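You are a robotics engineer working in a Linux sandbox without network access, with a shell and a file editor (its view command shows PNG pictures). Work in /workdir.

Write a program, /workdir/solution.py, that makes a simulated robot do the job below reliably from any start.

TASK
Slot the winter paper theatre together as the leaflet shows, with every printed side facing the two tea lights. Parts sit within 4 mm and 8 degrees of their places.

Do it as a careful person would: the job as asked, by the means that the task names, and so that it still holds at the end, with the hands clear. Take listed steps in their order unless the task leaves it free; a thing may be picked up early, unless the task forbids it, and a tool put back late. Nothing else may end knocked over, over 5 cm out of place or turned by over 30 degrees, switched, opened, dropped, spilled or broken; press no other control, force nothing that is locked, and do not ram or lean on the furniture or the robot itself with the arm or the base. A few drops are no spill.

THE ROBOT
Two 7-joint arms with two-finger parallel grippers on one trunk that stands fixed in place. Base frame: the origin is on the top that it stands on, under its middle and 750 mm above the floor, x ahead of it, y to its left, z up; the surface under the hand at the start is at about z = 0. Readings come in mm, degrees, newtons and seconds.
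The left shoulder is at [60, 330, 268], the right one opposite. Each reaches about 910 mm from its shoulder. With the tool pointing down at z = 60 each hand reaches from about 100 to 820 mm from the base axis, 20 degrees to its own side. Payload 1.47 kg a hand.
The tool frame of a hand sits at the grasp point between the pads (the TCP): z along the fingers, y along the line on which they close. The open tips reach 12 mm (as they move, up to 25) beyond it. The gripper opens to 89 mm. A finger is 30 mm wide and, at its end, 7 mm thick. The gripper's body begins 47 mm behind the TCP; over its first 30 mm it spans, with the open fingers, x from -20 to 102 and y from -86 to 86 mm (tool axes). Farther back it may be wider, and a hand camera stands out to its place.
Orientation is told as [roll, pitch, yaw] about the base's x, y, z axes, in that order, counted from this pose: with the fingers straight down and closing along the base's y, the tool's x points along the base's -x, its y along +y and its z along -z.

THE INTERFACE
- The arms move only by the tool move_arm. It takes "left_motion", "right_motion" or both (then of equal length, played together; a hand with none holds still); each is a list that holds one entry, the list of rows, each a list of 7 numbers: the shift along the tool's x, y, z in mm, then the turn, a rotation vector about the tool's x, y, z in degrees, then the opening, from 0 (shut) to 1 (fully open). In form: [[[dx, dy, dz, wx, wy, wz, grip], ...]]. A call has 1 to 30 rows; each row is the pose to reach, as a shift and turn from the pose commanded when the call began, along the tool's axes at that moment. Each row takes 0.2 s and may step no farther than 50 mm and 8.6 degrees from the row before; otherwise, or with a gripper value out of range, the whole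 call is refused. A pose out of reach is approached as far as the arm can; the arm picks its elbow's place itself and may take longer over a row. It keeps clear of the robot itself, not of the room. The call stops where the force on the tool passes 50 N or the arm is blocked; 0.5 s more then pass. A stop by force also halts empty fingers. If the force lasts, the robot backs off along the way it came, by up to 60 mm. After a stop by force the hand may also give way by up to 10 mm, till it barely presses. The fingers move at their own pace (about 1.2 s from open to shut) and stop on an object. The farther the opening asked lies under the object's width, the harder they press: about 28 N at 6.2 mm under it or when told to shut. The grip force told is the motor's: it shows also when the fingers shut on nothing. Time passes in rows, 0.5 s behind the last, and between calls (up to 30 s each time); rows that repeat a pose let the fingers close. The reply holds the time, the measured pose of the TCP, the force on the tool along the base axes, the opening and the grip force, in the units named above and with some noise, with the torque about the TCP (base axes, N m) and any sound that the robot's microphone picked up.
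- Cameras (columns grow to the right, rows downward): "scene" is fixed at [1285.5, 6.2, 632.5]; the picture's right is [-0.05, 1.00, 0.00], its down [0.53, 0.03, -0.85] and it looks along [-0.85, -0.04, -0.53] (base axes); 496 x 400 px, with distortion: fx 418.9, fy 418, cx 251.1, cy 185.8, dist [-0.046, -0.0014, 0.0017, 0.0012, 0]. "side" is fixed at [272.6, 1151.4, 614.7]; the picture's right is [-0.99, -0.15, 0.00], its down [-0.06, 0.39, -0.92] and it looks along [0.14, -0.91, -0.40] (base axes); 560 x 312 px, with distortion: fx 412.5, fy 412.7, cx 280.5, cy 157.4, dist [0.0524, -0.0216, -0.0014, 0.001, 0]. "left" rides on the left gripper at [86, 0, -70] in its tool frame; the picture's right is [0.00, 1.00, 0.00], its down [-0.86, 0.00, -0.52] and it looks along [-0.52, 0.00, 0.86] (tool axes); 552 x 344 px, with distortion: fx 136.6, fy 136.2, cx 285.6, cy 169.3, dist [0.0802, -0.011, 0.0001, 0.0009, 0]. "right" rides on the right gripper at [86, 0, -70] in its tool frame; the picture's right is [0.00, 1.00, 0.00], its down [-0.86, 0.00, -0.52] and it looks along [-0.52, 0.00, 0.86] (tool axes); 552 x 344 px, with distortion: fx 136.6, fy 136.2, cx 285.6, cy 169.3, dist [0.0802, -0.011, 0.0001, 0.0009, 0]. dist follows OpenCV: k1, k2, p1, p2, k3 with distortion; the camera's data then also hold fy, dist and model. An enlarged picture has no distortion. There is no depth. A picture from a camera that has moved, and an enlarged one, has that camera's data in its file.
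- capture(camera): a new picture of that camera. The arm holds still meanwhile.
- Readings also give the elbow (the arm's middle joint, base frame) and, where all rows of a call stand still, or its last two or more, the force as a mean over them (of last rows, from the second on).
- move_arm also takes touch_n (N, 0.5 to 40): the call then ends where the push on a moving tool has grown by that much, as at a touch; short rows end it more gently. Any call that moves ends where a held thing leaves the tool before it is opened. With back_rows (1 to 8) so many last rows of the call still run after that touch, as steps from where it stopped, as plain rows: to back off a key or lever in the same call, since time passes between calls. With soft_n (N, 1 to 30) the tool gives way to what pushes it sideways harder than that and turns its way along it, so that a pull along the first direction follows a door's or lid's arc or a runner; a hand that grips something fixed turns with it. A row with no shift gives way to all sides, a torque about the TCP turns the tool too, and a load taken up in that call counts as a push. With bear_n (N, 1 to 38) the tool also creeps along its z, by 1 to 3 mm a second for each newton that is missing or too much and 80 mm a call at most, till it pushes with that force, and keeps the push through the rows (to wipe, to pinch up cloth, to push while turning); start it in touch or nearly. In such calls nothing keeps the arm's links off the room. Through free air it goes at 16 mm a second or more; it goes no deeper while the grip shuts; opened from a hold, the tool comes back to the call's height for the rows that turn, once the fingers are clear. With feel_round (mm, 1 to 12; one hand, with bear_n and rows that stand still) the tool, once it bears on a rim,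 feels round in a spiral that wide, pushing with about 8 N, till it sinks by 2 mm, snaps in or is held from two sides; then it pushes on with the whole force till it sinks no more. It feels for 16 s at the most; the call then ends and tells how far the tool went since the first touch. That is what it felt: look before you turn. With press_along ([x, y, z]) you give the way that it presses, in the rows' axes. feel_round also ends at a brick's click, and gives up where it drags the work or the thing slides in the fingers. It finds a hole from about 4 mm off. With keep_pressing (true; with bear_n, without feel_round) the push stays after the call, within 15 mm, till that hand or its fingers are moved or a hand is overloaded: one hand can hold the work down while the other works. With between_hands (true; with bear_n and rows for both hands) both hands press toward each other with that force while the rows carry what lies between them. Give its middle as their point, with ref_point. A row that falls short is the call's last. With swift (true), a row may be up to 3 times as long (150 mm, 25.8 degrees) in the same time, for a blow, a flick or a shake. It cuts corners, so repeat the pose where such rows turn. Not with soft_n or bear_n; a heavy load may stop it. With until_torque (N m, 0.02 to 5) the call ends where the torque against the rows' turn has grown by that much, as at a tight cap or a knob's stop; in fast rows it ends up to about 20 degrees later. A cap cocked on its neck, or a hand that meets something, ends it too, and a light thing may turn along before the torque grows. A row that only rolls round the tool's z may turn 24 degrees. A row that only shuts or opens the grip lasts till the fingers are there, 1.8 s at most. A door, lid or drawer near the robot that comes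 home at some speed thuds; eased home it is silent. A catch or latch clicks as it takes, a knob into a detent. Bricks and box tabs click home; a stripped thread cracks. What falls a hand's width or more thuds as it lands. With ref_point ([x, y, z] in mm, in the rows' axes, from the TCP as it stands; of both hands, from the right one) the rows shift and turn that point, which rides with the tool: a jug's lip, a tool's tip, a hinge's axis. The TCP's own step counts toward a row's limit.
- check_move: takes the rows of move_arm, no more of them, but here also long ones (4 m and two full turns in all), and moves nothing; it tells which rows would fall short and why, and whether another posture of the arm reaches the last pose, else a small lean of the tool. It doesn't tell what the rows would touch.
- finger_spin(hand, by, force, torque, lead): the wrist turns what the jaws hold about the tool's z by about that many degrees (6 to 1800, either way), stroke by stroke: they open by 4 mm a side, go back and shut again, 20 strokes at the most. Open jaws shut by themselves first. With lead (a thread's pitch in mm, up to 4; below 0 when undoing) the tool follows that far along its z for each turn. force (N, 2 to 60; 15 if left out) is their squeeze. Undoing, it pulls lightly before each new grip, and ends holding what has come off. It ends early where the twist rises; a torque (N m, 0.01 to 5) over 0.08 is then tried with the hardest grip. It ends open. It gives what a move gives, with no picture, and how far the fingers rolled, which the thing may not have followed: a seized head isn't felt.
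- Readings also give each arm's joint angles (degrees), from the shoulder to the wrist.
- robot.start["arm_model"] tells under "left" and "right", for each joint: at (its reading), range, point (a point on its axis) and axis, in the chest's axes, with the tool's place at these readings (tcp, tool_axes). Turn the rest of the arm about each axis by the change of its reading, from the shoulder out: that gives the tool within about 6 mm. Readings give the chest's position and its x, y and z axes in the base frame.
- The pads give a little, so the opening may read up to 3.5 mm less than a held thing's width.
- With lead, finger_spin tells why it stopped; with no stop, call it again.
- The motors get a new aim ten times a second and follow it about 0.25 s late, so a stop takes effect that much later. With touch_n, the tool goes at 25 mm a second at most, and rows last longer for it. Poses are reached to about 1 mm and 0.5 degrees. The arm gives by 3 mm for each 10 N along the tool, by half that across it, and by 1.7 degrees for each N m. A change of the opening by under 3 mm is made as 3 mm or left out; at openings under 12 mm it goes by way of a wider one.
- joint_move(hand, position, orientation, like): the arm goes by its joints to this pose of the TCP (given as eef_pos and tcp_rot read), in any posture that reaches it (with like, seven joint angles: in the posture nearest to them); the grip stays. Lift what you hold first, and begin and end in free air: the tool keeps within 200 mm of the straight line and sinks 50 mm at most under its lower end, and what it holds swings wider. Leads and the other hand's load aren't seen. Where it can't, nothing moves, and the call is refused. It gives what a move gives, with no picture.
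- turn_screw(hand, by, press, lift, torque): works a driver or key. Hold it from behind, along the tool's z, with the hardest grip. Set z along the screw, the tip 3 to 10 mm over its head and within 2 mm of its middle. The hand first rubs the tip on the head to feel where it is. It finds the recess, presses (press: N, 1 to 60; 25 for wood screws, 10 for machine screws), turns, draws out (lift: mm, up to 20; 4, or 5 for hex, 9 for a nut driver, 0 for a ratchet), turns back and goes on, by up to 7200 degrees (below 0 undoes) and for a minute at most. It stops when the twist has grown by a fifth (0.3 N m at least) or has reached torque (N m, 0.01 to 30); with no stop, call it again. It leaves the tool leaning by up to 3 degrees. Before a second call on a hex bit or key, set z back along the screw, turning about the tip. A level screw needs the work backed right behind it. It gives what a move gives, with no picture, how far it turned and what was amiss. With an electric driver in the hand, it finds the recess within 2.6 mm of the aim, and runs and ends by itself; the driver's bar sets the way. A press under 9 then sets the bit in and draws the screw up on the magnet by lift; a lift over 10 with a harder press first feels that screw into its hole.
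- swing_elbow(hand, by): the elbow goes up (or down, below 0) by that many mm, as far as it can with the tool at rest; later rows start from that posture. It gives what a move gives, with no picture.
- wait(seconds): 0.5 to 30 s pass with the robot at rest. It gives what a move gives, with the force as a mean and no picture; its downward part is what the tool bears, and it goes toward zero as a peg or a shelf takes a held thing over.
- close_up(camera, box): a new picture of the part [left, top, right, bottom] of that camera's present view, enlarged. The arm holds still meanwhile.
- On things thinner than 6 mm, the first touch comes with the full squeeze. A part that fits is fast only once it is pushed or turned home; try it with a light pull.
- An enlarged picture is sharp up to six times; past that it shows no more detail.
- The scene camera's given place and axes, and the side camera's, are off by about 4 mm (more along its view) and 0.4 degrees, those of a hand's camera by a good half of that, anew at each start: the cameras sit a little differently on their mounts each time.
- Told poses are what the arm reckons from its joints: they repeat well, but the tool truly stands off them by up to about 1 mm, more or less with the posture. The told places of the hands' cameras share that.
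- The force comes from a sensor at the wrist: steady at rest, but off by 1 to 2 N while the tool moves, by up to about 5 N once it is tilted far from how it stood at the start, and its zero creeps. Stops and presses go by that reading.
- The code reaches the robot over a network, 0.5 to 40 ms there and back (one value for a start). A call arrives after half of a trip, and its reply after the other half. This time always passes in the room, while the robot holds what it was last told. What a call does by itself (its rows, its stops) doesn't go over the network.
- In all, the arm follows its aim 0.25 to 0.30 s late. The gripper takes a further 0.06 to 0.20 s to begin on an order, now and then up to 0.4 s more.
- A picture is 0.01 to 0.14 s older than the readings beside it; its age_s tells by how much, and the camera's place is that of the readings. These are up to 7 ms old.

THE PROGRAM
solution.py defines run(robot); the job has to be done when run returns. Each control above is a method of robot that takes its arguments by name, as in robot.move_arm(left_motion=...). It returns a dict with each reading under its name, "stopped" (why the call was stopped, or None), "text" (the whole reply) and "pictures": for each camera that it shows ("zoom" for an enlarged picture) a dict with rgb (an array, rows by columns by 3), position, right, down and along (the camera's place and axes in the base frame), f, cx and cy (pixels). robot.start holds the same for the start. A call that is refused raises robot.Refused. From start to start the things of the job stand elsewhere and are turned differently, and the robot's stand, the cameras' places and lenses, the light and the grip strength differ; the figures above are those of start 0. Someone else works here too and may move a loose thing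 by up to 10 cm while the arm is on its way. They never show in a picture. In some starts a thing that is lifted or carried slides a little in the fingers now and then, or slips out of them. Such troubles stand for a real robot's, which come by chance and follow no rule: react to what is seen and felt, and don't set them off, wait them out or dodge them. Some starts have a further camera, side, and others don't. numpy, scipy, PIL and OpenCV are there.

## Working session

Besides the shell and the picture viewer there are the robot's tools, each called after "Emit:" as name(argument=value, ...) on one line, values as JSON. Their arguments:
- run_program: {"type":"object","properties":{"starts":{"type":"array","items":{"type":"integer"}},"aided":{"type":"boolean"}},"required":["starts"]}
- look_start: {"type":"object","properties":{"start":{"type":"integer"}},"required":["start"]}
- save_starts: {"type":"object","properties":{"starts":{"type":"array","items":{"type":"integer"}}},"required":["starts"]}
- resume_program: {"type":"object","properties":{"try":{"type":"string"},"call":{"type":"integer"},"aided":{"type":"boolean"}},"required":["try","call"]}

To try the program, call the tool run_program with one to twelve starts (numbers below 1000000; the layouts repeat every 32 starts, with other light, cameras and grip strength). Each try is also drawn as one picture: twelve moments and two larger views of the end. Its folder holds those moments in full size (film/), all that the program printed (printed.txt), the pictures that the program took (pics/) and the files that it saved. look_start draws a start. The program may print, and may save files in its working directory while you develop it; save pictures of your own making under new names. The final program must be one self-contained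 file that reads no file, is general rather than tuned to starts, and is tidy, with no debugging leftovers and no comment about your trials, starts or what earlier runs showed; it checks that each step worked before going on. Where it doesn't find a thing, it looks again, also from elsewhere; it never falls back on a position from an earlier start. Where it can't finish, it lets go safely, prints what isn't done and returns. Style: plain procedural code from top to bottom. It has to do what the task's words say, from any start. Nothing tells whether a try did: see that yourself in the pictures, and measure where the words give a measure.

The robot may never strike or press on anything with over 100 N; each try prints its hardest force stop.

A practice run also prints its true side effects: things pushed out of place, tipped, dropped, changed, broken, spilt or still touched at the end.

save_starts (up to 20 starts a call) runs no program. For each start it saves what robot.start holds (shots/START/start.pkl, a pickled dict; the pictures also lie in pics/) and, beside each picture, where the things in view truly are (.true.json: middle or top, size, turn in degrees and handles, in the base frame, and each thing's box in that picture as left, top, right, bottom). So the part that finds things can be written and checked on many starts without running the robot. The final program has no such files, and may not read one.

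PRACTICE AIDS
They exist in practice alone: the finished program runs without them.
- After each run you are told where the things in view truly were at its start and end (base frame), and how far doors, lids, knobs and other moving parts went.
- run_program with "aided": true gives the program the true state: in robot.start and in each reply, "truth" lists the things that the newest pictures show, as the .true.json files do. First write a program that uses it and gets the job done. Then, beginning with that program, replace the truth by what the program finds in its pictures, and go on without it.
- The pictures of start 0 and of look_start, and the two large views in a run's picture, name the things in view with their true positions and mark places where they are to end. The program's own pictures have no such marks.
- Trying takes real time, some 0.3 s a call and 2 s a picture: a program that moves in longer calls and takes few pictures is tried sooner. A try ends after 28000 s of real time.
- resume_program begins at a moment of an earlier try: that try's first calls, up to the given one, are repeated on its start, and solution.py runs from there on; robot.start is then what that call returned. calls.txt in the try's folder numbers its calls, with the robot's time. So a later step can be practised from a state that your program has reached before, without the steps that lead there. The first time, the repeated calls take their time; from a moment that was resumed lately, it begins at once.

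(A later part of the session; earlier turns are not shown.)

```bash
cd /workdir && cat src/50_move.py
```

```text
# ---------------------------------------------------------------- what is known of the table, and moving over it

# Filled by run(): the robot and its last reading, the arms and cameras, the opening asked of each hand, the pose of
# each loose thing, and for each part what it stands on or which hand holds it, with its pose there. A part that lies
# about stands on itself, and one that has to be looked for is "nowhere".
state = {}


def call(control, **arguments):
    reply = getattr(state["robot"], control)(**arguments)
    if "left the tool" in str(reply.get("stopped")):
        reply = {**state["robot"].wait(seconds=0.5), "stopped": reply["stopped"]}
    if "left_eef_pos" in reply:
        state["reading"] = reply
    if any(support in HANDS and not holds(support) for support, _ in state["parts"].values()):
        raise Dropped
    return reply


def other(hand):
    return HANDS[hand == "left"]


def tool_pose(hand):
    roll, pitch, yaw = state["reading"][hand + "_tcp_rot"]
    return pose(*state["reading"][hand + "_eef_pos"], yaw, pitch, roll) @ DOWN


def grip_width(hand):
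    return state["reading"][hand + "_grip_width"]


def holds(hand):
    return grip_width(hand) > state["openings"][hand] + 1.3


def raised(frame, by):
    return pose(z=by) @ frame


def part_boxes(name, frame):
    if name in LIGHTS:
        return [box(frame @ pose(yaw=yaw), (-17.2, 17.2), (-7.5, 7.5), (0, 17)) for yaw in (0, 45, 90, 135)] + [
            box(frame, (-4, 4), (-4, 4), (17, 35))]
    whole = (-CARDS[name]["width"] / 2, CARDS[name]["width"] / 2, CARDS[name]["height"])
    return [box(frame, (left, right), (-1.5, 1.5), (0, top)) for left, right, top in BLOCKS.get(name, [whole])]


def part_pose(name):
    support, local = state["parts"][name]
    return (tool_pose(support) if support in HANDS else state["poses"][support]) @ local


def middle_of(name):
    return at(part_pose(name), [0, 0, PARTS[name]["height"] / 2])


def set_loose(name, frame):
    state["poses"][name], state["parts"][name] = frame, (name, np.eye(4))


def note_lost(name):
    state["parts"][name] = ("nowhere", part_pose(name))


def fixed_boxes():
    """The leaflet and the pole between the arms."""
    return [box(state["poses"]["leaflet"] @ LEAFLET_LEAN, (-212, 212), (-2, 3), (0, 300)),
            box(np.eye(4), (-45, 45), (-45, 45), (0, 700))]


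def standing_boxes(without=None):
    """The parts that stand on the table, in a rack or on the stage."""
    return [each for name, (support, _) in state["parts"].items() if name != without and support not in HANDS
            for each in part_boxes(name, part_pose(name))]


def grounds():
    """The table, the stage, and the racks' plates, trays and trays' rims: each as its colour and its box."""
    poses = state["poses"]
    found = [("table", box(np.eye(4), (-999, 1999), (-1999, 1999), (-99, 0))),
             ("stage", box(poses["stage"], (-95, 95), (-100, 100), (0, 18)))]
    for rack, (x, y, half_x, half_y) in TRAYS.items():
        tray = poses[rack] @ pose(x, y)
        found.append(("tray", box(tray, (-half_x, half_x), (-half_y, half_y), (0, 5))))
        for side in (-1, 1):
            found.append(("tray", box(tray, (side * half_x, side * (half_x - 4)), (-half_y, half_y), (0, 11))))
            found.append(("tray", box(tray, (-half_x, half_x), (side * half_y, side * (half_y - 4)), (0, 11))))
        found += [("wood", box(poses[rack] @ pose(x, y), (-half_x, half_x), (-half_y, half_y), (0, 13)))
                  for x, y, half_x, half_y in PLATES[rack]]
    return found


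def low_boxes():
    return [each for _, each in grounds()]


def ground_under(points):
    """The height of the table, tray, plate or stage under each point."""
    boxes = np.array(low_boxes())
    tops = [top_of(each) for each in boxes]
    boxes[:, 3, 2] = np.inf
    return np.where(distances_to(boxes, points) == 0, tops, 0).max(-1)


def held_boxes(hand, tool):
    return [each for name, (support, local) in state["parts"].items() if support == hand
            for each in part_boxes(name, tool @ local)]


def comfort(hand, tools, width, rise=0, own=(), name=None):
    """For each tool pose, the least clearance on the way straight down to it from `rise` higher; below 0 where it
    is out of reach or touches something. Only the fingers may be close to the boxes `own` of the part in hand."""
    arm, heights = state["arms"][hand], np.linspace(0, rise, 3 if rise else 1)
    joints, room = solve_joints(arm, [raised(tool, height) for tool in tools for height in heights])
    scores = np.minimum(2 * room, arm_gaps(arm, joints, fixed_boxes())).reshape(len(tools), -1).min(1)
    fixed, loose, widths = fixed_boxes(), standing_boxes(name) + low_boxes(), np.broadcast_to(width, len(tools))
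    for i in np.flatnonzero(scores > -5):
        scores[i] = min(scores[i], 2 * arm_gaps(arm, joints[i * len(heights)][None], loose)[0])
        for height in heights:
            boxes = hand_boxes(raised(tools[i], height), widths[i])
            finger_gap = box_gap(boxes[4:], loose)
            scores[i] = min(scores[i], box_gap(boxes, fixed) - 5, 4 * box_gap(boxes[:4], loose + list(own)),
                            99 if finger_gap > 0.8 else finger_gap - 10)
    return scores


def route_clearance(hand, route):
    """The least clearance of arm, hand and load while the joints go straight from posture to posture."""
    arm = state["arms"][hand]
    joints = np.concatenate([np.linspace(start, end, 2 + int(np.abs(end - start).max() / 5))
                             for start, end in zip(route[:-1], route[1:])])
    resting = tool_pose(other(hand))
    boxes = (fixed_boxes() + standing_boxes() + low_boxes() + hand_boxes(resting, grip_width(other(hand)))
             + held_boxes(other(hand), resting))
    return min(arm_gaps(arm, joints, boxes).min(),
               *(box_gap(hand_boxes(tool, grip_width(hand)) + held_boxes(hand, tool), boxes)
                 for tool in forward(arm, joints)[0]))


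def joint_move(hand, joints, tool):
    call("joint_move", hand=hand, position=tool[:3, 3].tolist(), like=joints.tolist(),
         orientation=Rotation.from_matrix((tool @ DOWN)[:3, :3]).as_euler("xyz", degrees=True).tolist())


def routes_to(hand, target):
    """Yields the routes of postures to the target that keep clear: the direct ones first, then the higher ones, and
    last those that pass closer to things than is wished."""
    arm, start = state["arms"][hand], np.array(state["reading"][hand + "_joint angles"], float)
    (goal, *above), (_, *rooms) = solve_joints(arm, [raised(target, height) for height in (0, 60, 120)])
    wanted = min(20, route_clearance(hand, [start, start]) - 3, route_clearance(hand, [goal, goal]) - 3)
    routes, close = [[start, goal]] if abs(goal[0] - start[0]) < 50 else [], []
    for over in np.outer((0, 8, 16, 28, 42), (0, -1, 0, 0, 0, 1, 0)):
        routes += [[start, (start + goal) / 2 + over, goal],
                   [start, start + over, (start + goal) / 2 + over, goal + over, goal]]
        routes += [[start, start + over, (start + high) / 2 + over, high, goal]
                   for high, room in zip(above, rooms) if room > 2 and abs(high[6] - goal[6]) < 90]
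    for route in routes:
        clearance = route_clearance(hand, route)
        if clearance >= wanted:
            yield route
        elif clearance > 4:
            close.append((clearance, route))
    yield from (route for _, route in sorted(close, key=lambda option: -option[0]))


def travel(hand, target):
    """Takes the hand through free air to the target; tells if it got there."""
    for _ in range(3):
        for route in routes_to(hand, target):
            try:
                for joints in route[1:-1]:
                    joint_move(hand, joints, forward(state["arms"][hand], joints[None])[0][0])
                joint_move(hand, route[-1], target)
            except state["robot"].Refused as refusal:
                print("   refused", refusal)  # debug
                if np.abs(state["reading"][hand + "_joint angles"] - route[0]).max() < 2:
                    continue
            break
        call("wait", seconds=0.8)
        if norm(untwist(inv(tool_pose(hand)) @ target)) < 6:
            return True
    return False


def grip_of(hand):
    """The opening asked of the hand, from 0 to 1."""
    return float(np.clip((state["openings"][hand] + 1.6) / 92.8, 0, 1)) if state["openings"][hand] else 0.0


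def glide(hand, target, step=25, **options):
    """Moves the tool straight to the target, `step` mm a row; tells why it stopped short, if it did."""
    while True:
        way = untwist(inv(tool_pose(hand)) @ target)
        count = int(np.ceil(max(norm(way[:3]) / step, norm(way[3:]) / 5, 1)))
        rows = [[*(way * min(i / count, 1)).tolist(), grip_of(hand)] for i in range(1, min(count + 1, 29) + 1)]
        stopped = call("move_arm", **{hand + "_motion": [rows]}, **options)["stopped"]
        if stopped or count <= 29:
            return stopped


def set_grip(hand, width, back=0):
    """Opens or shuts the fingers to that width, while the tool draws back by so much."""
    state["openings"][hand] = width
    call("move_arm", **{hand + "_motion": [[[0, 0, -float(back), 0, 0, 0, grip_of(hand)]] * 3]})


def lift(hand, by):
    """Raises the tool, slowly at first."""
    top = raised(tool_pose(hand), by)
    glide(hand, raised(tool_pose(hand), min(by, 16)), 4)
    glide(hand, top)


def park(hand):
    side = np.sign(state["arms"][hand]["point"][0, 1])
    target = pose(330, 540 * side, 390, 180) @ DOWN
    return norm(tool_pose(hand)[:3, 3] - target[:3, 3]) < 20 or travel(hand, target)


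def bring(hand, target):
    """Gets the other hand out of the way, then this one to the target."""
    return park(other(hand)) and travel(hand, target)
```

```bash
cd /workdir && cat src/55_see.py
```

```text
# ---------------------------------------------------------------- looking

def whole_view(camera, tool=None):
    """What the camera takes in as it stands now, or with its hand at `tool`, without a new picture."""
    view = state["cameras"][camera]
    if camera in HANDS:
        return {**view, "pose": (tool_pose(camera) if tool is None else tool) @ view["pose"]}
    return view


def look(camera, points):
    """A picture of that camera, enlarged to what holds the points."""
    whole = whole_view(camera)
    size = np.array(whole["rgb"].shape[1::-1])
    pixels = np.clip(np.c_[project(whole, points)], 0, size)
    half = np.clip(np.ptp(pixels, axis=0) / 2 + 3, size[0] / 12, size / 2)
    middle = np.clip((pixels.min(0) + pixels.max(0)) / 2, half, size - half)
    corners = np.r_[middle - half, middle + half].astype(int).tolist()
    view = as_view(call("close_up", camera=camera, box=corners)["pictures"]["zoom"])
    view["pose"] = view["pose"] @ state["corrections"].get(camera, np.eye(4))
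    return view


def around(frame, reach):
    return at(frame, ring(reach, 15, 16))


def shown(view, points, tools, without=None):
    """Which of the points the view shows, past the parts and the hands at these tool poses."""
    blockers = fixed_boxes() + standing_boxes(without)
    for hand, tool in tools.items():
        boxes = hand_boxes(tool, grip_width(hand))
        blockers += boxes[:3] + boxes[4:] + held_boxes(hand, tool)
    return in_view(view, points) & ~hidden(view["pose"][:3, 3], points, blockers)


def visible(view, frame, edges, without=None):
    return edges[shown(view, at(frame, edges[:, 0]), {hand: tool_pose(hand) for hand in HANDS}, without)]


def outlooks(hands, points, height, turns=range(-150, 180, 30), aside=(0, 0)):
    """Hands and tool poses from which to look down on the points, the fullest and most comfortable views first."""
    middle, found = points.mean(0)[:2] + aside, []
    for hand in hands:
        bearing = np.degrees(np.arctan2(*(middle - state["arms"][hand]["point"][0, :2])[::-1]))
        options = [(pose(*middle, height + up, bearing) @ pose(-back, yaw=180 + turn) @ DOWN @ pose(-50), back + up)
                   for back in (0, 60, 120, 200, 280) for up in (0, 70) for turn in turns]
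        for (tool, cost), room in zip(options, comfort(hand, [tool for tool, _ in options], 30)):
            if room > 15:
                share = shown(whole_view(hand, tool), points, {hand: tool}).mean()
                found.append((cost + 4 * max(0, 40 - room) - 500 * share, hand, tool))
    return [(hand, tool) for _, hand, tool in sorted(found, key=lambda option: option[0])]


def views_from_above(points, height=360):
    """Yields views of the points from up to three places, by a hand that holds something or else by either."""
    hands = [support for support, _ in state["parts"].values() if support in HANDS] or HANDS
    for hand, tool in outlooks(hands, points, height)[:21:7]:
        if bring(hand, tool):
            yield look(hand, points)


def views_from_all_sides(spot, reach, turn=0):
    """Yields views of what lies within `reach` of the spot: from three sides by the hands, then by the scene camera."""
    points = around(pose(*spot[:2]), reach)
    for aside in at(pose(yaw=turn), ring(170, 0, 3))[:, :2]:
        yield from islice((look(hand, np.r_[points, points + [0, 0, 130]])
                           for hand, tool in outlooks(HANDS, points, 330, aside=aside)[:9:3] if bring(hand, tool)), 1)
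    for hand in HANDS:
        park(hand)
    yield look("scene", np.r_[points, points + [0, 0, 130]])


def views_from_afar():
    """Yields whole views of the table from the fixed cameras, then from the hands' cameras."""
    for camera in sorted(state["cameras"], key=lambda name: (name in HANDS, name)):
        yield as_view(call("capture", camera=camera)["pictures"][camera])


# ---------------------------------------------------------------- the stage, the racks and the leaflet

def rim_edges(view, thing):
    """The edges round the stage, or round a rack's plates, that the view should show."""
    frame = state["poses"][thing]
    eye = at(inv(frame), view["pose"][:3, 3])
    if thing == "stage":
        return visible(view, frame, plate_edges(eye, 0, 0, 18, 0, 95.2, 100.3, WARMER / 10))
    return visible(view, frame, np.concatenate([plate_edges(eye, x, y, 13, 5, half_x, half_y, -WARMER / 20)
                                                for x, y, half_x, half_y in PLATES[thing]]))


def thing_edges(view, thing):
    """A thing's rim, and on the stage the empty slots too."""
    slots = [rectangle(*card["on_stage"][:2, 3], 17, card["foot"] / 2 + 0.15, 1.75, BRIGHTER / 25)
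             for name, card in CARDS.items()
             if thing == "stage" and card["on_stage"][2, 3] < 18 and state["parts"][name][0] != "stage"]
    return np.concatenate([rim_edges(view, thing)] + [visible(view, state["poses"][thing], slot) for slot in slots])


def measure(view, thing, reach):
    """Refines the pose of the stage or a rack from a hand's view; tells if the view bore it out."""
    poses = state["poses"]
    before = poses[thing]
    for each_reach in (reach, 2):
        edges = thing_edges(view, thing)
        if len(edges) >= 30:
            poses[thing], _ = search_edges(view, poses[thing], edges, each_reach, each_reach / 3)
    edges, rim = thing_edges(view, thing), rim_edges(view, thing)
    if len(rim) >= 30:
        poses[thing] = fit_edges(view, poses[thing], edges, (9, 9, 0.6, 1e-3, 1e-3, 5), 0)
        support = min(borne_out(view, poses[thing], rim), borne_out(view, poses[thing], edges))
        print("   measure", thing, untwist(inv(before) @ poses[thing])[[0, 1, 2, 5]].round(2), "z", poses[thing][2, 3].round(2), round(support, 2), len(rim), len(edges))  # debug
        draw(view, poses[thing], edges)  # debug
        if support >= 0.35:
            return True
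    poses[thing] = before
    return False


def guess(view, thing, near=pose(400), reach=720, step=16):
    """A thing's pose as its colours suggest it, and how well they fit."""
    marks = MARKS[thing] + [NIGHT_SKY_MARK] * (thing == "panel rack" == state["parts"]["night sky"][0])
    taken = [state["poses"]["figure rack"]] if thing == "panel rack" else []
    return find_by_colour(view, marks, near, reach, taken, step=step)


def recognise(view, thing, reach):
    """Finds the stage or a rack anew within `reach` of where it was, by its colours and then by its edges."""
    poses = state["poses"]
    before = poses[thing]
    rough, score = guess(view, thing, before, reach, 12)
    print("   recognise", thing, untwist(inv(before) @ rough)[[0, 1, 5]].round(), round(score, 2))  # debug
    options = []
    for turn in range(0, 360, 90 if thing == "stage" else 360):
        poses[thing] = rough @ pose(yaw=turn)
        edges = thing_edges(view, thing)
        options += [search_edges(view, poses[thing], edges, 14, 5)] if len(edges) >= 30 else []
    if options:
        poses[thing] = max(options, key=lambda option: option[1])[0]
        if measure(view, thing, 3):
            return True
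    poses[thing] = before
    return False


def search(thing, reach):
    """Looks for the stage or a rack from above, first where it was, then where the other cameras suggest."""
    if any(recognise(view, thing, reach) for view in views_from_above(around(state["poses"][thing], 130 + reach))):
        return True
    for far_view in views_from_afar():
        state["poses"][thing], _ = guess(far_view, thing)
        if any(recognise(view, thing, 72) for view in views_from_above(around(state["poses"][thing], 200))):
            return True
    return False


def swivel_elbows():
    """Has an arm that stands close to the leaflet turn its shoulder's housing away from it."""
    top_edge = at(state["poses"]["leaflet"] @ LEAFLET_LEAN, grid(span(210, 30), [0], [297]))
    for arm in state["arms"].values():
        arm["swivel"] = 35 if norm(top_edge[:, :2] - arm["point"][0, :2], axis=1).min() < 190 else 0


def measure_leaflet():
    """Refines the leaflet's pose by its outline, since the arms pass close to it; tells if that showed."""
    poses = state["poses"]
    corners = at(LEAFLET_LEAN, [(-210, 0, 0), (210, 0, 0), (210, 0, 297), (-210, 0, 297), (-210, 0, 0)])
    edges = outline(corners, -BRIGHTER / 6, 6, -LEAFLET_LEAN[:3, 1])
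    for view in views_from_above(at(poses["leaflet"] @ LEAFLET_LEAN, grid(span(240, 120), [-30], [-20, 150, 310])), 400):
        frame, score = guess(view, "leaflet", poses["leaflet"], 56, 8)
        frame, edge_share = search_edges(view, frame, edges[in_view(view, at(frame, edges[:, 0]))], 21, 5, 3.5)
        keep("leaflet", view); draw(view, frame, edges)  # debug
        print("leaflet", frame[:2, 3].round(), round(yaw_of(frame)), round(score, 2), round(edge_share, 2))  # debug
        if score > 0.45 and edge_share > 0.4:
            poses["leaflet"] = frame
            return True
    return False


def calibrate(hand):
    """Finds how the camera truly sits on the hand, from views of the stage with the wrist turned."""
    spots = [spot @ pose(50) for _, spot in outlooks([hand], around(state["poses"]["stage"], 50), 220, [0])]
    rounds = ([spot @ pose(yaw=turn) for turn in span(150, 75)] + [spot @ pose(-40, 50, -20, 150)] for spot in spots)
    sightings = []
    for tool in next((tools for tools in rounds if comfort(hand, tools, 30).min() >= 15), []):
        if bring(hand, tool):
            view = look(hand, around(state["poses"]["stage"], 145))
            if measure(view, "stage", 12):
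                stage, edges = state["poses"]["stage"], thing_edges(view, "stage")
                offsets, seen = edge_offsets(view, stage, edges, 1.2)
                rays = at(inv(view["pose"]) @ stage, edges[:, 0] + offsets[:, None] * edges[:, 1])
                sightings.append((view["pose"], rays[seen], edges[seen]))
    if len(sightings) < 3:
        return
    stage, correction = state["poses"]["stage"], np.eye(4)
    for _ in range(4):
        slopes, offsets = [], []
        for camera, rays, edges in sightings:
            view = {"pose": camera @ correction}
            eye, seen_at = at(inv(stage), view["pose"][:3, 3]), at(inv(stage) @ view["pose"], rays)
            on_stage = eye + (seen_at - eye) * ((edges[:, 0, 2] - eye[2]) / (seen_at[:, 2] - eye[2]))[:, None]
            offsets.append(((on_stage - edges[:, 0]) * edges[:, 1]).sum(1))
            slopes.append(np.c_[offset_slopes(view, stage, edges, stage),
                                -offset_slopes(view, stage, edges, view["pose"])])
        expected = np.r_[0, 0, -stage[2, 3], 0, 0, 0, -untwist(correction)]
        change = solve_robustly(np.concatenate(slopes), np.concatenate(offsets), expected,
                                [99, 99, 0.1, 1e-3, 1e-3, 99, 2, 2, 4, 0.3, 0.3, 0.3], 0.5)
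        stage, correction = stage @ twist(change[:6]), correction @ twist(change[6:])
    print("calibrated", hand, untwist(correction).round(2), np.array([np.median(np.abs(o)) for o in offsets]))  # debug
    state["poses"]["stage"], state["corrections"][hand] = stage, correction


def calibrate_scene():
    """Finds where the scene camera truly is, from how it shows the stage and the racks."""
    for hand in HANDS:
        park(hand)
    views = {thing: look("scene", around(state["poses"][thing], 180)) for thing in ("stage", *PLATES)}
    for thing, view in views.items(): keep("c_" + thing, view)  # debug
    correction = np.eye(4)
    for reach in (40, 16, 6, 0):
        slopes, offsets = [np.zeros((0, 6))], [[]]
        for thing, view in views.items():
            view, known = {**view, "pose": view["pose"] @ correction}, state["poses"][thing]
            edges = rim_edges(view, thing)
            frame, score = search_edges(view, known, edges, reach, reach / 12) if len(edges) >= 30 else (known, 0)
            if score > 0.2:
                left_over, seen = edge_offsets(view, frame, edges, 3)
                offsets.append((left_over + offset_slopes(view, known, edges, known) @ untwist(inv(known) @ frame))[seen])
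                slopes.append(-offset_slopes(view, known, edges, view["pose"])[seen])
            print("   scene", thing, untwist(inv(known) @ frame)[[0, 1, 5]].round(1), round(score, 2), len(edges))  # debug
        correction = correction @ twist(solve_robustly(np.concatenate(slopes), np.concatenate(offsets), -untwist(correction),
                                                       [1, 1, 2.5, 0.1, 0.1, 0.1], 1 + reach / 3))
        print("scene", untwist(correction).round(2))  # debug
    state["corrections"]["scene"] = correction


# ---------------------------------------------------------------- the tea lights

def light_height(frame):
    """The height of what a tea light there stands on."""
    wells = np.array([state["poses"]["stage"] @ light["on_stage"] for light in LIGHTS.values()])
    return 12 if norm((wells - frame)[:, :2, 3], axis=1).min() < 4 else ground_under(frame[:3, 3])


def spot_light(view, name, middle, reach):
    """Looks for a tea light other than the one already known, and notes where it stands; tells if it shows."""
    others = [part_pose(each) for each in LIGHTS if each != name and state["parts"][each][0] != "nowhere"]
    frame, score = find_by_colour(view, MARKS["tea light"], pose(*middle[:2, 3], 3), reach, others, 30, 3, [0])
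    print("   light", name, frame[:3, 3].round(), round(score, 2))  # debug
    if score > 0.4:
        set_loose(name, pose(*frame[:2, 3], light_height(frame)))
    return score > 0.4


def search_light(name):
    """Looks for a tea light round where it was last, then round the trays and the stage."""
    for middle in [part_pose(name)] + [state["poses"][thing] for thing in ("figure rack", "stage", "panel rack")]:
        middle = pose(*middle[:2, 3])
        if any(spot_light(view, name, middle, 330) for view in views_from_above(around(middle, 260))):
            return True
    return False


def measure_light(view, name):
    """Refines the pose of a tea light that stands loose, by the rim of its top; tells if the view bore it out."""
    frame, rim = state["poses"][name], ring(18.3, 18, 48)
    edges = visible(view, frame, outline(np.r_[rim, rim[:1]], -np.array([0.4, 1, -0.4]) / 8), name)
    if len(edges) < 20:
        return False
    frame, _ = search_edges(view, frame, edges, 10, 0)
    frame = fit_edges(view, frame, edges, (9, 9, 0.3, 1e-3, 1e-3, 1e-3), light_height(frame))
    print("   measure", name, (frame - state["poses"][name])[:3, 3].round(2), round(borne_out(view, frame, edges), 2), len(edges))  # debug
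    draw(view, frame, edges); keep("l_" + name, view)  # debug
    if borne_out(view, frame, edges) < 0.4:
        return False
    state["poses"][name] = frame
    return True


def survey():
    """Finds the leaflet, the stage, the racks and the tea lights, and sets the hands' cameras right."""
    for hand in HANDS:
        glide(hand, raised(tool_pose(hand), 400 - tool_pose(hand)[2, 3]))
        set_grip(hand, 20)
    for view in views_from_afar():
        for thing in ("leaflet", "stage", "figure rack", "panel rack"):
            state["poses"][thing], score = guess(view, thing)
            print(thing, state["poses"][thing][:2, 3].round(), round(yaw_of(state["poses"][thing])), round(score, 2))  # debug
        swivel_elbows()
        if measure_leaflet():
            break
    else:
        raise Unfinished("the leaflet cannot be found")
    for thing in ("panel rack", "figure rack", "stage"):
        if not search(thing, 72):
            raise Unfinished(f"the {thing} cannot be found")
    for hand in HANDS:
        calibrate(hand)
    calibrate_scene()
    for name in LIGHTS:
        state["parts"][name] = ("nowhere", state["poses"]["figure rack"] @ pose(15, -30))
        search_light(name)
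```

```bash
cd /workdir && cat src/57_loose.py src/58_light.py src/60_plan.py
```

```text
# ---------------------------------------------------------------- finding a card that lies or hangs anyhow

SURE = 0.2  # the least support at which a card counts as seen
SEARCHES = ((0, 130), (60, 200), (30, 320))  # from which side a search begins, and how far it reaches


@cache
def depth_map(name):
    """How deep each point of the card's plane lies inside its outline, in steps of 0.25 mm from (-110, -35)."""
    mask = np.zeros((720, 880), np.uint8)
    cv2.fillPoly(mask, [np.int32((corners + [110, 35]) * 32) for corners in SHAPES[name]], 1, shift=3)
    return (cv2.distanceTransform(mask, cv2.DIST_L2, 5) - cv2.distanceTransform(1 - mask, cv2.DIST_L2, 5)) / 4


def depth_inside(name, points):
    """How deep the points, in the card's frame, lie inside its outline; below 0 outside it."""
    columns, rows = np.moveaxis(np.clip(np.rint((points[..., ::2] + [110, 35]) * 4), 0, [879, 719]).astype(int), -1, 0)
    return depth_map(name)[rows, columns]


def card_edges(name, width, count):
    """Samples of the card's outline that have `width` mm of free space beside them: each with its point, its
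    direction, and a point up to that far inside."""
    edges = np.concatenate([outline(np.insert(np.r_[corners, corners[:1]], 1, 0, 1), BRIGHTER, 1, (0, -1, 0))
                            for corners in SHAPES[name]])
    edges = edges[depth_inside(name, edges[:, 0] + width * edges[:, 1]) < -0.6 * width]
    edges = edges[np.linspace(0, len(edges) - 1, count).astype(int)]
    inward = edges[:, None, 0] - np.linspace(0.2, 1, 5)[:, None] * width * edges[:, None, 1]
    return np.float32([edges[:, 0], edges[:, 2], inward[range(count), depth_inside(name, inward).argmax(1)]])


def scenery(without):
    """All that is known to be there: each thing's name, a box round it, and for a card its pose."""
    leaflet, pole = fixed_boxes()
    found = [(name, each, None) for name, each in grounds() + [("paper", leaflet), ("robot", pole)]]
    for hand in HANDS:
        boxes = hand_boxes(tool_pose(hand), grip_width(hand))
        found += [("robot", each, None) for each in boxes[:3] + boxes[4:]]
    for name in sorted(state["parts"].keys() - {without}):
        frame = part_pose(name)
        found += [(name, each, frame if name in CARDS else None) for each in part_boxes(name, frame)]
    return found


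def render(view, things):
    """For each pixel, how far along the view the nearest of the things is, and its number."""
    height, width = view["rgb"].shape[:2]
    rows, columns = np.mgrid[0.5:height:2, 0.5:width:2]
    rays = np.dstack([columns - view["cx"], rows - view["cy"], np.full(rows.shape, view["f"])]) / view["f"]
    rays, eye = rays @ view["pose"][:3, :3].T, view["pose"][:3, 3]
    distances, numbers = np.full(rows.shape, 3000.0), np.full(rows.shape, -1)
    for number, (name, each, frame) in enumerate(things):
        start, ways = (eye - each[:3, 3]) @ each[:3, :3], np.moveaxis(rays @ each[:3, :3], 2, 0) + 1e-9
        middles, halves = -start[:, None, None] / ways, each[3, :3, None, None] / np.abs(ways)
        enter, leave = (middles - halves).max(0), (middles + halves).min(0)
        hit = (enter < leave) & (enter > 0) & (enter < distances)
        if frame is not None:
            passing = eye + np.linspace(enter[hit], leave[hit], 7)[..., None] * rays[hit]
            hit[hit] = (depth_inside(name, at(inv(frame), passing)) > 0).any(0)
        distances[hit], numbers[hit] = enter[hit], number
    return [each.repeat(2, 0).repeat(2, 1)[:height, :width] for each in (distances, numbers)]


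def likelihood(tones, name):
    """How likely the thing of that name is to show in these tones."""
    total = 0.02
    for *mean, colour, brightness in PAINTS[name]:
        spreads = np.float32([colour, colour, brightness])
        squares = (((tones - np.float32(mean)) / spreads) ** 2).sum(-1)
        total = total + (1 + squares / 6) ** -4.5 / (15 * spreads.prod() * len(PAINTS[name]))
    return total


def sighting(view, name):
    """The view with a map of two layers: how much each pixel looks like that card rather than like what should be
    there otherwise, and how far away that is."""
    things = scenery(name)
    distances, numbers = render(view, things)
    names, tones = np.array([thing[0] for thing in things] + ["paper"])[numbers], tones_of(view)
    whites = [(tones - PAINTS[ground][0][:3])[::5, ::5][names[::5, ::5] == ground]
              for ground in ("table", "tray", "stage", "wood", "paper")]
    tones -= commonest(np.concatenate(whites + [tones[-1, :1]]))
    expected = 0.2 + sum(cv2.GaussianBlur(np.float32(names == each), (0, 0), 1.5) * likelihood(tones, each)
                         for each in np.unique(names))
    card = likelihood(tones, name)
    return {**view, "green": tones[..., 2].copy(), "map": np.float32(np.dstack([card / (card + expected), distances]))}


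def held_sighting(view, name, margin):
    """The same for a held card, before any background: how much each pixel looks like what shows where the card
    should be, rather than like what shows more than `margin` mm from there."""
    frame, tones = part_pose(name), tones_of(view)
    distances, _ = render(view, scenery(name))
    inside = render(view, [(name, each, frame) for each in part_boxes(name, frame)])[0] < distances
    pixels = margin * view["f"] / at(inv(view["pose"]), middle_of(name))[2]
    outside = cv2.distanceTransform(np.uint8(~inside), cv2.DIST_L2, 5) > pixels
    cells = np.ravel_multi_index(np.int32((tones + [1.2, 1.2, 0]) * [50, 50, 10]).transpose(2, 0, 1), (120, 120, 60), "clip")
    card, rest = (gaussian_filter(np.bincount(cells[mask], minlength=864000).reshape(120, 120, 60) / (mask.sum() + 1), 1.2)
                  .ravel()[cells] for mask in (inside, outside))
    return {**view, "green": tones[..., 2].copy(), "map": np.float32(np.dstack([card / (card + rest + 1e-6), distances]))}


def blurred(sightings, spot, width):
    """The sightings with their likeness blurred over about `width` mm at the spot."""
    found = []
    for each in sightings:
        sigma = max(0.3, width * each["f"] / at(inv(each["pose"]), spot)[2])
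        found.append({**each, "map": np.dstack([cv2.GaussianBlur(each["map"][..., 0], (0, 0), sigma), each["map"][..., 1]])})
    return found


def likeness(view, points):
    """How much the points look like the card, and whether they lie in front of all that is known."""
    values, distances = np.moveaxis(sample(view, view["map"], points), -1, 0)
    return values, points @ np.float32(view["pose"][:3, 2]) < distances + view["pose"][:3, 3] @ view["pose"][:3, 2] + 2


def facing(view, frames):
    """The cosine at which the view sees the fronts of cards at these poses; below 0 for their backs."""
    ways = frames[:, :3, 3] + 20 * frames[:, :3, 2] - view["pose"][:3, 3]
    return (ways * frames[:, :3, 1]).sum(1) / norm(ways, axis=1)


def match(sightings, frames, edges, width):
    """For each pose of the card, how much more its inside looks like it than what lies just past its silhouette."""
    turns, shifts = np.float32(frames[:, :3, :3]), np.float32(frames[:, None, :3, 3])
    points, alongs, inside = edges
    total = 0
    for view in sightings:
        rays = points - (np.float32(view["pose"][:3, 3]) - shifts) @ turns
        outward = np.cross(rays, alongs) * np.sign(rays[..., 1:2]) / norm(rays, axis=2, keepdims=True)
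        lengths = norm(outward, axis=2, keepdims=True)
        outside = points + outward * (width / lengths)
        outside[..., 1] += 1.5 * np.sign(outward[..., 1])
        inner, open_to_view = likeness(view, inside @ turns.swapaxes(1, 2) + shifts)
        outer, _ = likeness(view, outside @ turns.swapaxes(1, 2) + shifts)
        total += (lengths[..., 0] * open_to_view * (inner * (1.3 - outer) - 0.3 - 0.3 * outer)).mean(1)
    return total / len(sightings)


def print_match(sightings, name, frames):
    """For each pose of the card, how well its print shows where it should; below 0 where it is missing."""
    if name not in PRINTS:
        return np.zeros(len(frames))
    spots, sign, step = PRINTS[name]
    points = np.array([at(frame, np.insert(np.r_[spots, spots + step, spots - step], 1, -1.5, 1)) for frame in frames])
    total = 0
    for view in sightings:
        spot, one, other = np.split(sign * sample(view, view["green"], points), 3, 1)
        shows = np.clip((spot - np.maximum(one, other)) / 0.12, 0, 1)
        open_to_view = likeness(view, points)[1][:, :len(spots)]
        total += np.maximum(facing(view, frames), 0) * (open_to_view * (shows - 0.4)).mean(1)
    return total / len(sightings)


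def climb(sightings, name, frames, sizes, keep, free=np.eye(6)):
    """Lets each pose of the card creep toward a better match, in steps of these sizes; the best `keep` of them with
    their scores. The matrix `free` keeps of each step what may change."""
    random, radius = np.random.default_rng(0), CARDS[name]["width"] / 3 + CARDS[name]["height"] / 3
    spot = at(frames[0], [0, 0, CARDS[name]["height"] / 2])
    for size in sizes:
        width = 0.6 + 0.6 * size
        edges = card_edges(name, width, 60 if size > 1.5 else 150)
        count = 3000 // len(frames) + 5
        steps = random.normal(size=(len(frames) * count, 6)) * random.uniform(0.2, 1, (len(frames) * count, 1)) * size @ free
        steps[::count] = 0
        moves = np.tile(np.eye(4), (len(steps), 1, 1))
        moves[:, :3, :3] = Rotation.from_rotvec(steps[:, 3:] / radius).as_matrix()
        pivots = random.choice(edges[2], len(steps))
        moves[:, :3, 3] = steps[:, :3] * 0.6 + pivots - (moves[:, :3, :3] @ pivots[..., None])[..., 0]
        tried = frames.repeat(count, 0) @ moves
        scores = match(blurred(sightings, spot, 0.3 * size), tried, edges, width).reshape(len(frames), count)
        frames, scores = tried.reshape(-1, count, 4, 4)[range(len(frames)), scores.argmax(1)], scores.max(1)
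    order = np.argsort(-scores)[:keep]
    return frames[order], scores[order]


def flipped(name, frames):
    """These poses of the card, and the same turned over in each of three ways."""
    middle = pose(z=CARDS[name]["height"] / 2)
    return np.concatenate([frames @ middle @ turn @ inv(middle)
                           for turn in (np.eye(4), pose(yaw=180), pose(pitch=180), pose(roll=180))])


def first_guesses(sightings, name, spot, reach):
    """Poses of the card, mostly lying or standing, that pass through places which look like it in all views."""
    random, count = np.random.default_rng(0), 9000
    places = grid(span(reach, 5), span(reach, 5), np.arange(2, 150, 5)).reshape(-1, 30, 3) + [*spot[:2], 0]
    seen, total = 0, 0
    for sharp, wide in zip(blurred(sightings, spot, 2.5), blurred(sightings, spot, 30)):
        values, open_to_view = likeness(sharp, np.float32(places))
        seen += open_to_view
        total += open_to_view * np.log(np.maximum(values - 0.7 * likeness(wide, np.float32(places))[0], 0.02) / 0.1)
    weights = (np.exp(total) * (seen >= 2)).ravel() ** 0.5
    anchors = random.choice(places.reshape(-1, 3), count, p=weights / weights.sum())
    angles = random.uniform(-180, 180, (count, 3))
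    angles[::3, 1] = random.choice([-90, 90], count // 3) + random.normal(0, 8, count // 3)
    angles[1::3, 1] = random.choice([-90, 90], count // 3) + random.normal(0, 30, count // 3)
    angles[2::6, 0] = 0
    frames = np.tile(np.eye(4), (count, 1, 1))
    frames[:, :3, :3] = Rotation.from_euler("yxz", angles, degrees=True).as_matrix()
    frames[:, :3, 3] = anchors - (frames[:, :3, :3] @ random.choice(card_edges(name, 8, 60)[2], count)[..., None])[..., 0]
    scores = match(blurred(sightings, spot, 3), frames, card_edges(name, 9, 40), 9)
    return frames[np.argsort(-scores)[:400]]


def support_for(sightings, name, frame):
    """How well the sightings bear out the card at that pose: near 0 or below where they do not."""
    return match(sightings, frame[None], card_edges(name, 2.5, 150), 2.5)[0]


def find_card(sightings, name, spot, reach, likely):
    """The pose that fits the card best: within `reach` of the spot, or near one of the likely poses."""
    frames, _ = climb(sightings, name, first_guesses(sightings, name, spot, reach), (12, 9, 9), 100)
    frames, _ = climb(sightings, name, frames, (9, 6, 6, 4), 16)
    frames, _ = climb(sightings, name, flipped(name, frames), (6, 4, 4, 2.5, 2.5), 8)
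    return refit(sightings, name, np.r_[flipped(name, frames), likely], 2.5)


def refit(sightings, name, frames, size, free=np.eye(6)):
    """The pose that fits the card best within some `size` mm of one of the frames."""
    frames, _ = climb(sightings, name, np.array(frames), np.geomspace(size, 1, 6), 10, free)
    frames, scores = climb(sightings, name, frames, (1, 0.7, 0.5, 0.3), 10, free)
    return frames[(scores + 0.3 * print_match(sightings, name, frames)).argmax()]


def surroundings(name):
    """Points round the card, for a picture that shows all of it."""
    half, height = CARDS[name]["width"] / 2 + 30, CARDS[name]["height"]
    return at(part_pose(name), grid([-half, half], [-30, 30], [-30, height + 30]))


# ---------------------------------------------------------------- finding a tea light that stands or lies anyhow

def light_match(sightings, rows, width):
    """For each row (the middle of a tea light's body, and the bearing and tilt of its flame), how much more the body
    looks like a light than what lies just past its silhouette."""
    middles = np.float32(rows[:, None, :3])
    flames = np.float32(Rotation.from_euler("yz", rows[:, :2:-1], degrees=True).apply([0, 0, 1])[:, None])
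    total = 0
    for view in sightings:
        outward = np.cross(middles - np.float32(view["pose"][:3, 3]), np.float32(ring(1, 0, 18) @ view["pose"][:3, :3].T))
        outward /= norm(outward, axis=2, keepdims=True)
        along = (outward * flames).sum(2, keepdims=True)
        rim = 9 * np.clip(4 * along, -1, 1) * flames + 18.5 * (outward - along * flames) / np.sqrt(np.maximum(1 - along ** 2, 0.06))
        inner, open_to_view = likeness(view, middles + rim - width * outward)
        outer, core, flame = (likeness(view, middles + each)[0] for each in (rim + width * outward, rim / 2, 18 * flames))
        total += (open_to_view * ((inner + core) / 2 * (1.3 - outer) - 0.3 - 0.3 * outer + 0.05 * flame)).mean(1)
    return total / len(sightings)


def find_light(sightings, name, spot, reach):
    """The support for the pose that fits a tea light best within `reach` of the spot, and that pose."""
    places, random = grid(span(reach, 7), span(reach, 7), [0]) + [*spot[:2], 0], np.random.default_rng(0)
    places[:, 2] = ground_under(places)
    places = places[distances_to(standing_boxes(name), places + [0, 0, 9]).min(1) > 8]
    ways = np.r_[[(9, 0, 0)], grid([19], range(0, 360, 45), [90, 135])]
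    rows = (np.pad(places, ((0, 0), (0, 2)))[:, None] + np.pad(ways, ((0, 0), (2, 0)))).reshape(-1, 5)
    for size, count in ((6, 300), (4, 150), (3, 60), (2, 30), (1.5, 20), (1, 10), (0.5, 1)):
        views = blurred(sightings, spot, 0.4 * size)
        best, scores = best_shifts(lambda each: light_match(views, each, 1.5 + 0.6 * size), rows, count)
        rows = best.repeat(4000 // count, 0)
        rows = np.r_[best, rows + random.normal(size=rows.shape) * size * [0.5, 0.5, 0.3, 4, 2]]
    frame = pose(*best[0])
    if abs(frame[2, 2]) > 0.9:
        frame = pose(*best[0, :3])
    elif frame[2, 2] > 0.5:
        frame = frame @ pose(pitch=180)
    return scores[0], frame @ pose(z=-9)


def search_fallen_light(name):
    """Looks for a tea light round where it was last, wider and wider, and notes how it lies; tells if it shows."""
    spot, found = middle_of(name), []
    for turn, reach in SEARCHES:
        sightings = [sighting(view, name) for view in views_from_all_sides(spot, reach, turn)]
        found.append(find_light(sightings, name, spot, reach))
        print("   fallen", name, untwist(found[-1][1]).round(), round(np.degrees(np.arccos(found[-1][1][2, 2]))), round(found[-1][0], 2)); show(sightings, name, found[-1][1], "fallen")  # debug
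        if found[-1][0] > 0.5:
            break
    support, frame = max(found, key=lambda option: option[0])
    if support > 0.7 * SURE:
        set_loose(name, frame)
    return support > 0.7 * SURE


# ---------------------------------------------------------------- choosing how to hold a part

def finger_pose(x, height, yaw, tilt, width, slide=0):
    """The tool's pose in a part's frame, with the lowest corner of the finger tips at that height."""
    corner = 15.5 * abs(np.sin(np.radians(tilt)))
    return pose(x, 0, height + corner, yaw) @ pose(slide, pitch=tilt) @ pose(z=tip_reach(width)) @ DOWN


def lean_of(grasp):
    """The angle by which the tool leans from the part's upright."""
    return np.degrees(np.arccos(np.clip(-grasp[2, 2], -1, 1)))


def usual_grasps(name):
    """The ways to hold a part that stands, as the tool's poses in the part's frame, and a cost for each. The sleigh
    and the tea lights belong so close to the curtain that the hand leans away from it, with the jaws along it."""
    grip = PARTS[name]["grip"]
    if name in LIGHTS:
        ways = [(finger_pose(0, grip, 90, tilt, 37, slide), abs(tilt + 20) / 5)
                for tilt, slide in ((-15, -6), (-20, -4), (-28, 0), (-36, 3), (-45, 5))]
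    elif name == "sleigh":
        along_its_ends = pose(2.3, 0, 25, pitch=-13.2) @ pose(z=-25)
        ways = [(along_its_ends @ finger_pose(0, grip, 90, tilt, 39, slide), abs(tilt + 20) / 3 + 9 - slide)
                for tilt, slide in ((-16, 5), (-20, 6), (-20, 9), (-24, 9), (-29, 9), (-35, 9))]
    else:
        ways = [(finger_pose(x, grip, yaw, tilt, 3), abs(tilt) / 3 + abs(x) / 8)
                for yaw in ([0] if name in COMBS else [0, 180]) for x in (span(50, 25) if name in PANELS else [0])
                for tilt in (span(14, 7) if name in COMBS else span(40 if x else 30, 10)) if x * tilt >= 0]
    return np.array([grasp for grasp, _ in ways]), np.array([cost for _, cost in ways])


@cache
def face_grasps(name):
    """The ways to take a card by its faces from any side, and a cost for each that grows as the hold gets poorer."""
    ways, heights = [], np.arange(100, -100, -1)
    for angle, x in grid([-15, 15, *range(-150, 210, 30)], span(75, 15)):
        frame = pose(z=CARDS[name]["height"] / 2, pitch=angle) @ pose(x)
        covered = (depth_inside(name, at(frame, grid(span(15, 1), [0], heights))) > 0).reshape(31, -1).sum(0)
        first = (covered > 0).argmax()
        for depth in (10, 15, 22, 32):
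            area = covered[:first + depth].sum()
            ways += [(frame @ finger_pose(0, heights[first] - depth, yaw, 0, 3), abs(x) / 12 + max(0, 350 - area) / 40)
                     for yaw in (0, 180) if area > 80]
    return np.array([grasp for grasp, _ in ways]), np.array([cost for _, cost in ways])


def turns_of(name):
    """The turns that leave the part looking the same."""
    return [pose(yaw=turn) for turn in range(0, 360, 20 if name in LIGHTS else 180 if name in COMBS else 360)]


def rise_over(support, frame):
    """How far a part at `frame` must rise to pass over what stands on that support."""
    tops = [top_of(each) for name, (stands_on, _) in state["parts"].items() if stands_on == support
            for each in part_boxes(name, part_pose(name))]
    return max(70, max(tops, default=0) + 30 - frame[2, 3])


def rooms_at(name, place, hands, grasps, taking=False):
    """For each hand, grasp and turn of the part, the clearance on the way straight down to it at that place."""
    frame, opening = state["poses"][place[0]] @ place[1], PARTS[name]["jaws"][0 if taking else 2]
    tools = [frame @ turn @ grasp for grasp in grasps for turn in turns_of(name)]
    return np.reshape([comfort(hand, tools, opening, rise_over(place[0], frame), part_boxes(name, frame), name)
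                       for hand in hands], (len(hands), len(grasps), -1))


def resting_places(name):
    """The free places in the racks where the part can be set down to be taken up otherwise."""
    free = [card for each, card in CARDS.items() if each == name or state["parts"][each][0] == "stage"]
    if name in LIGHTS:
        return [(card["rack"], raised(card["in_rack"], 8)) for card in free]
    return [(card["rack"], card["in_rack"] @ pose(yaw=turn)) for card in free for turn in (0, 180)
            if card["foot"] >= CARDS[name]["foot"]]


def merits(taking, placing, costs):
    """For each hand and grasp, how well it suits both ends of a carry; 0 or less where it does not."""
    room = np.minimum(taking.max(2), placing.max(2))
    merit = np.where(room > 0, (np.minimum(room, 28) + np.minimum(room, 80) / 100) * (1 - costs / 28), room)
    return np.where(costs < 22, merit, -99)


def best_carry(name, hands, grasps, costs, taking, to_stage=True):
    """Where to carry the part next, and the merit of each hand and grasp for that. It is the part's place on the
    stage or, where no one grasp serves both for `taking` it and for placing it, a resting place."""
    goal, (usual, usual_costs) = ("stage", PARTS[name]["on_stage"]), usual_grasps(name)
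    best = goal, merits(taking, rooms_at(name, goal, hands, grasps), costs) - 99 * (not to_stage)
    if best[1].max() < 7 and merits(taking, taking, costs).max() > 0:
        placing = rooms_at(name, goal, HANDS, usual)
        for rest in resting_places(name):
            legs = merits(taking, rooms_at(name, rest, hands, grasps), costs) / 2
            if legs.max() > max(best[1].max(), 0) and best[1].max() < 10:
                legs = np.minimum(legs, merits(rooms_at(name, rest, HANDS, usual, True), placing, usual_costs).max() / 2)
                best = (rest, legs) if legs.max() > max(best[1].max(), 0) else best
    return best


def plan(name):
    """How to take up a part that stands: the merit, the hand, and the grasp with the part turned to suit it."""
    grasps, costs = usual_grasps(name)
    taking = rooms_at(name, state["parts"][name], HANDS, grasps, True)
    _, table = best_carry(name, HANDS, grasps, costs, taking)
    hand, grasp = np.unravel_index(table.argmax(), table.shape)
    return table.max(), HANDS[hand], grasps[grasp], turns_of(name)[taking[hand, grasp].argmax()]
```

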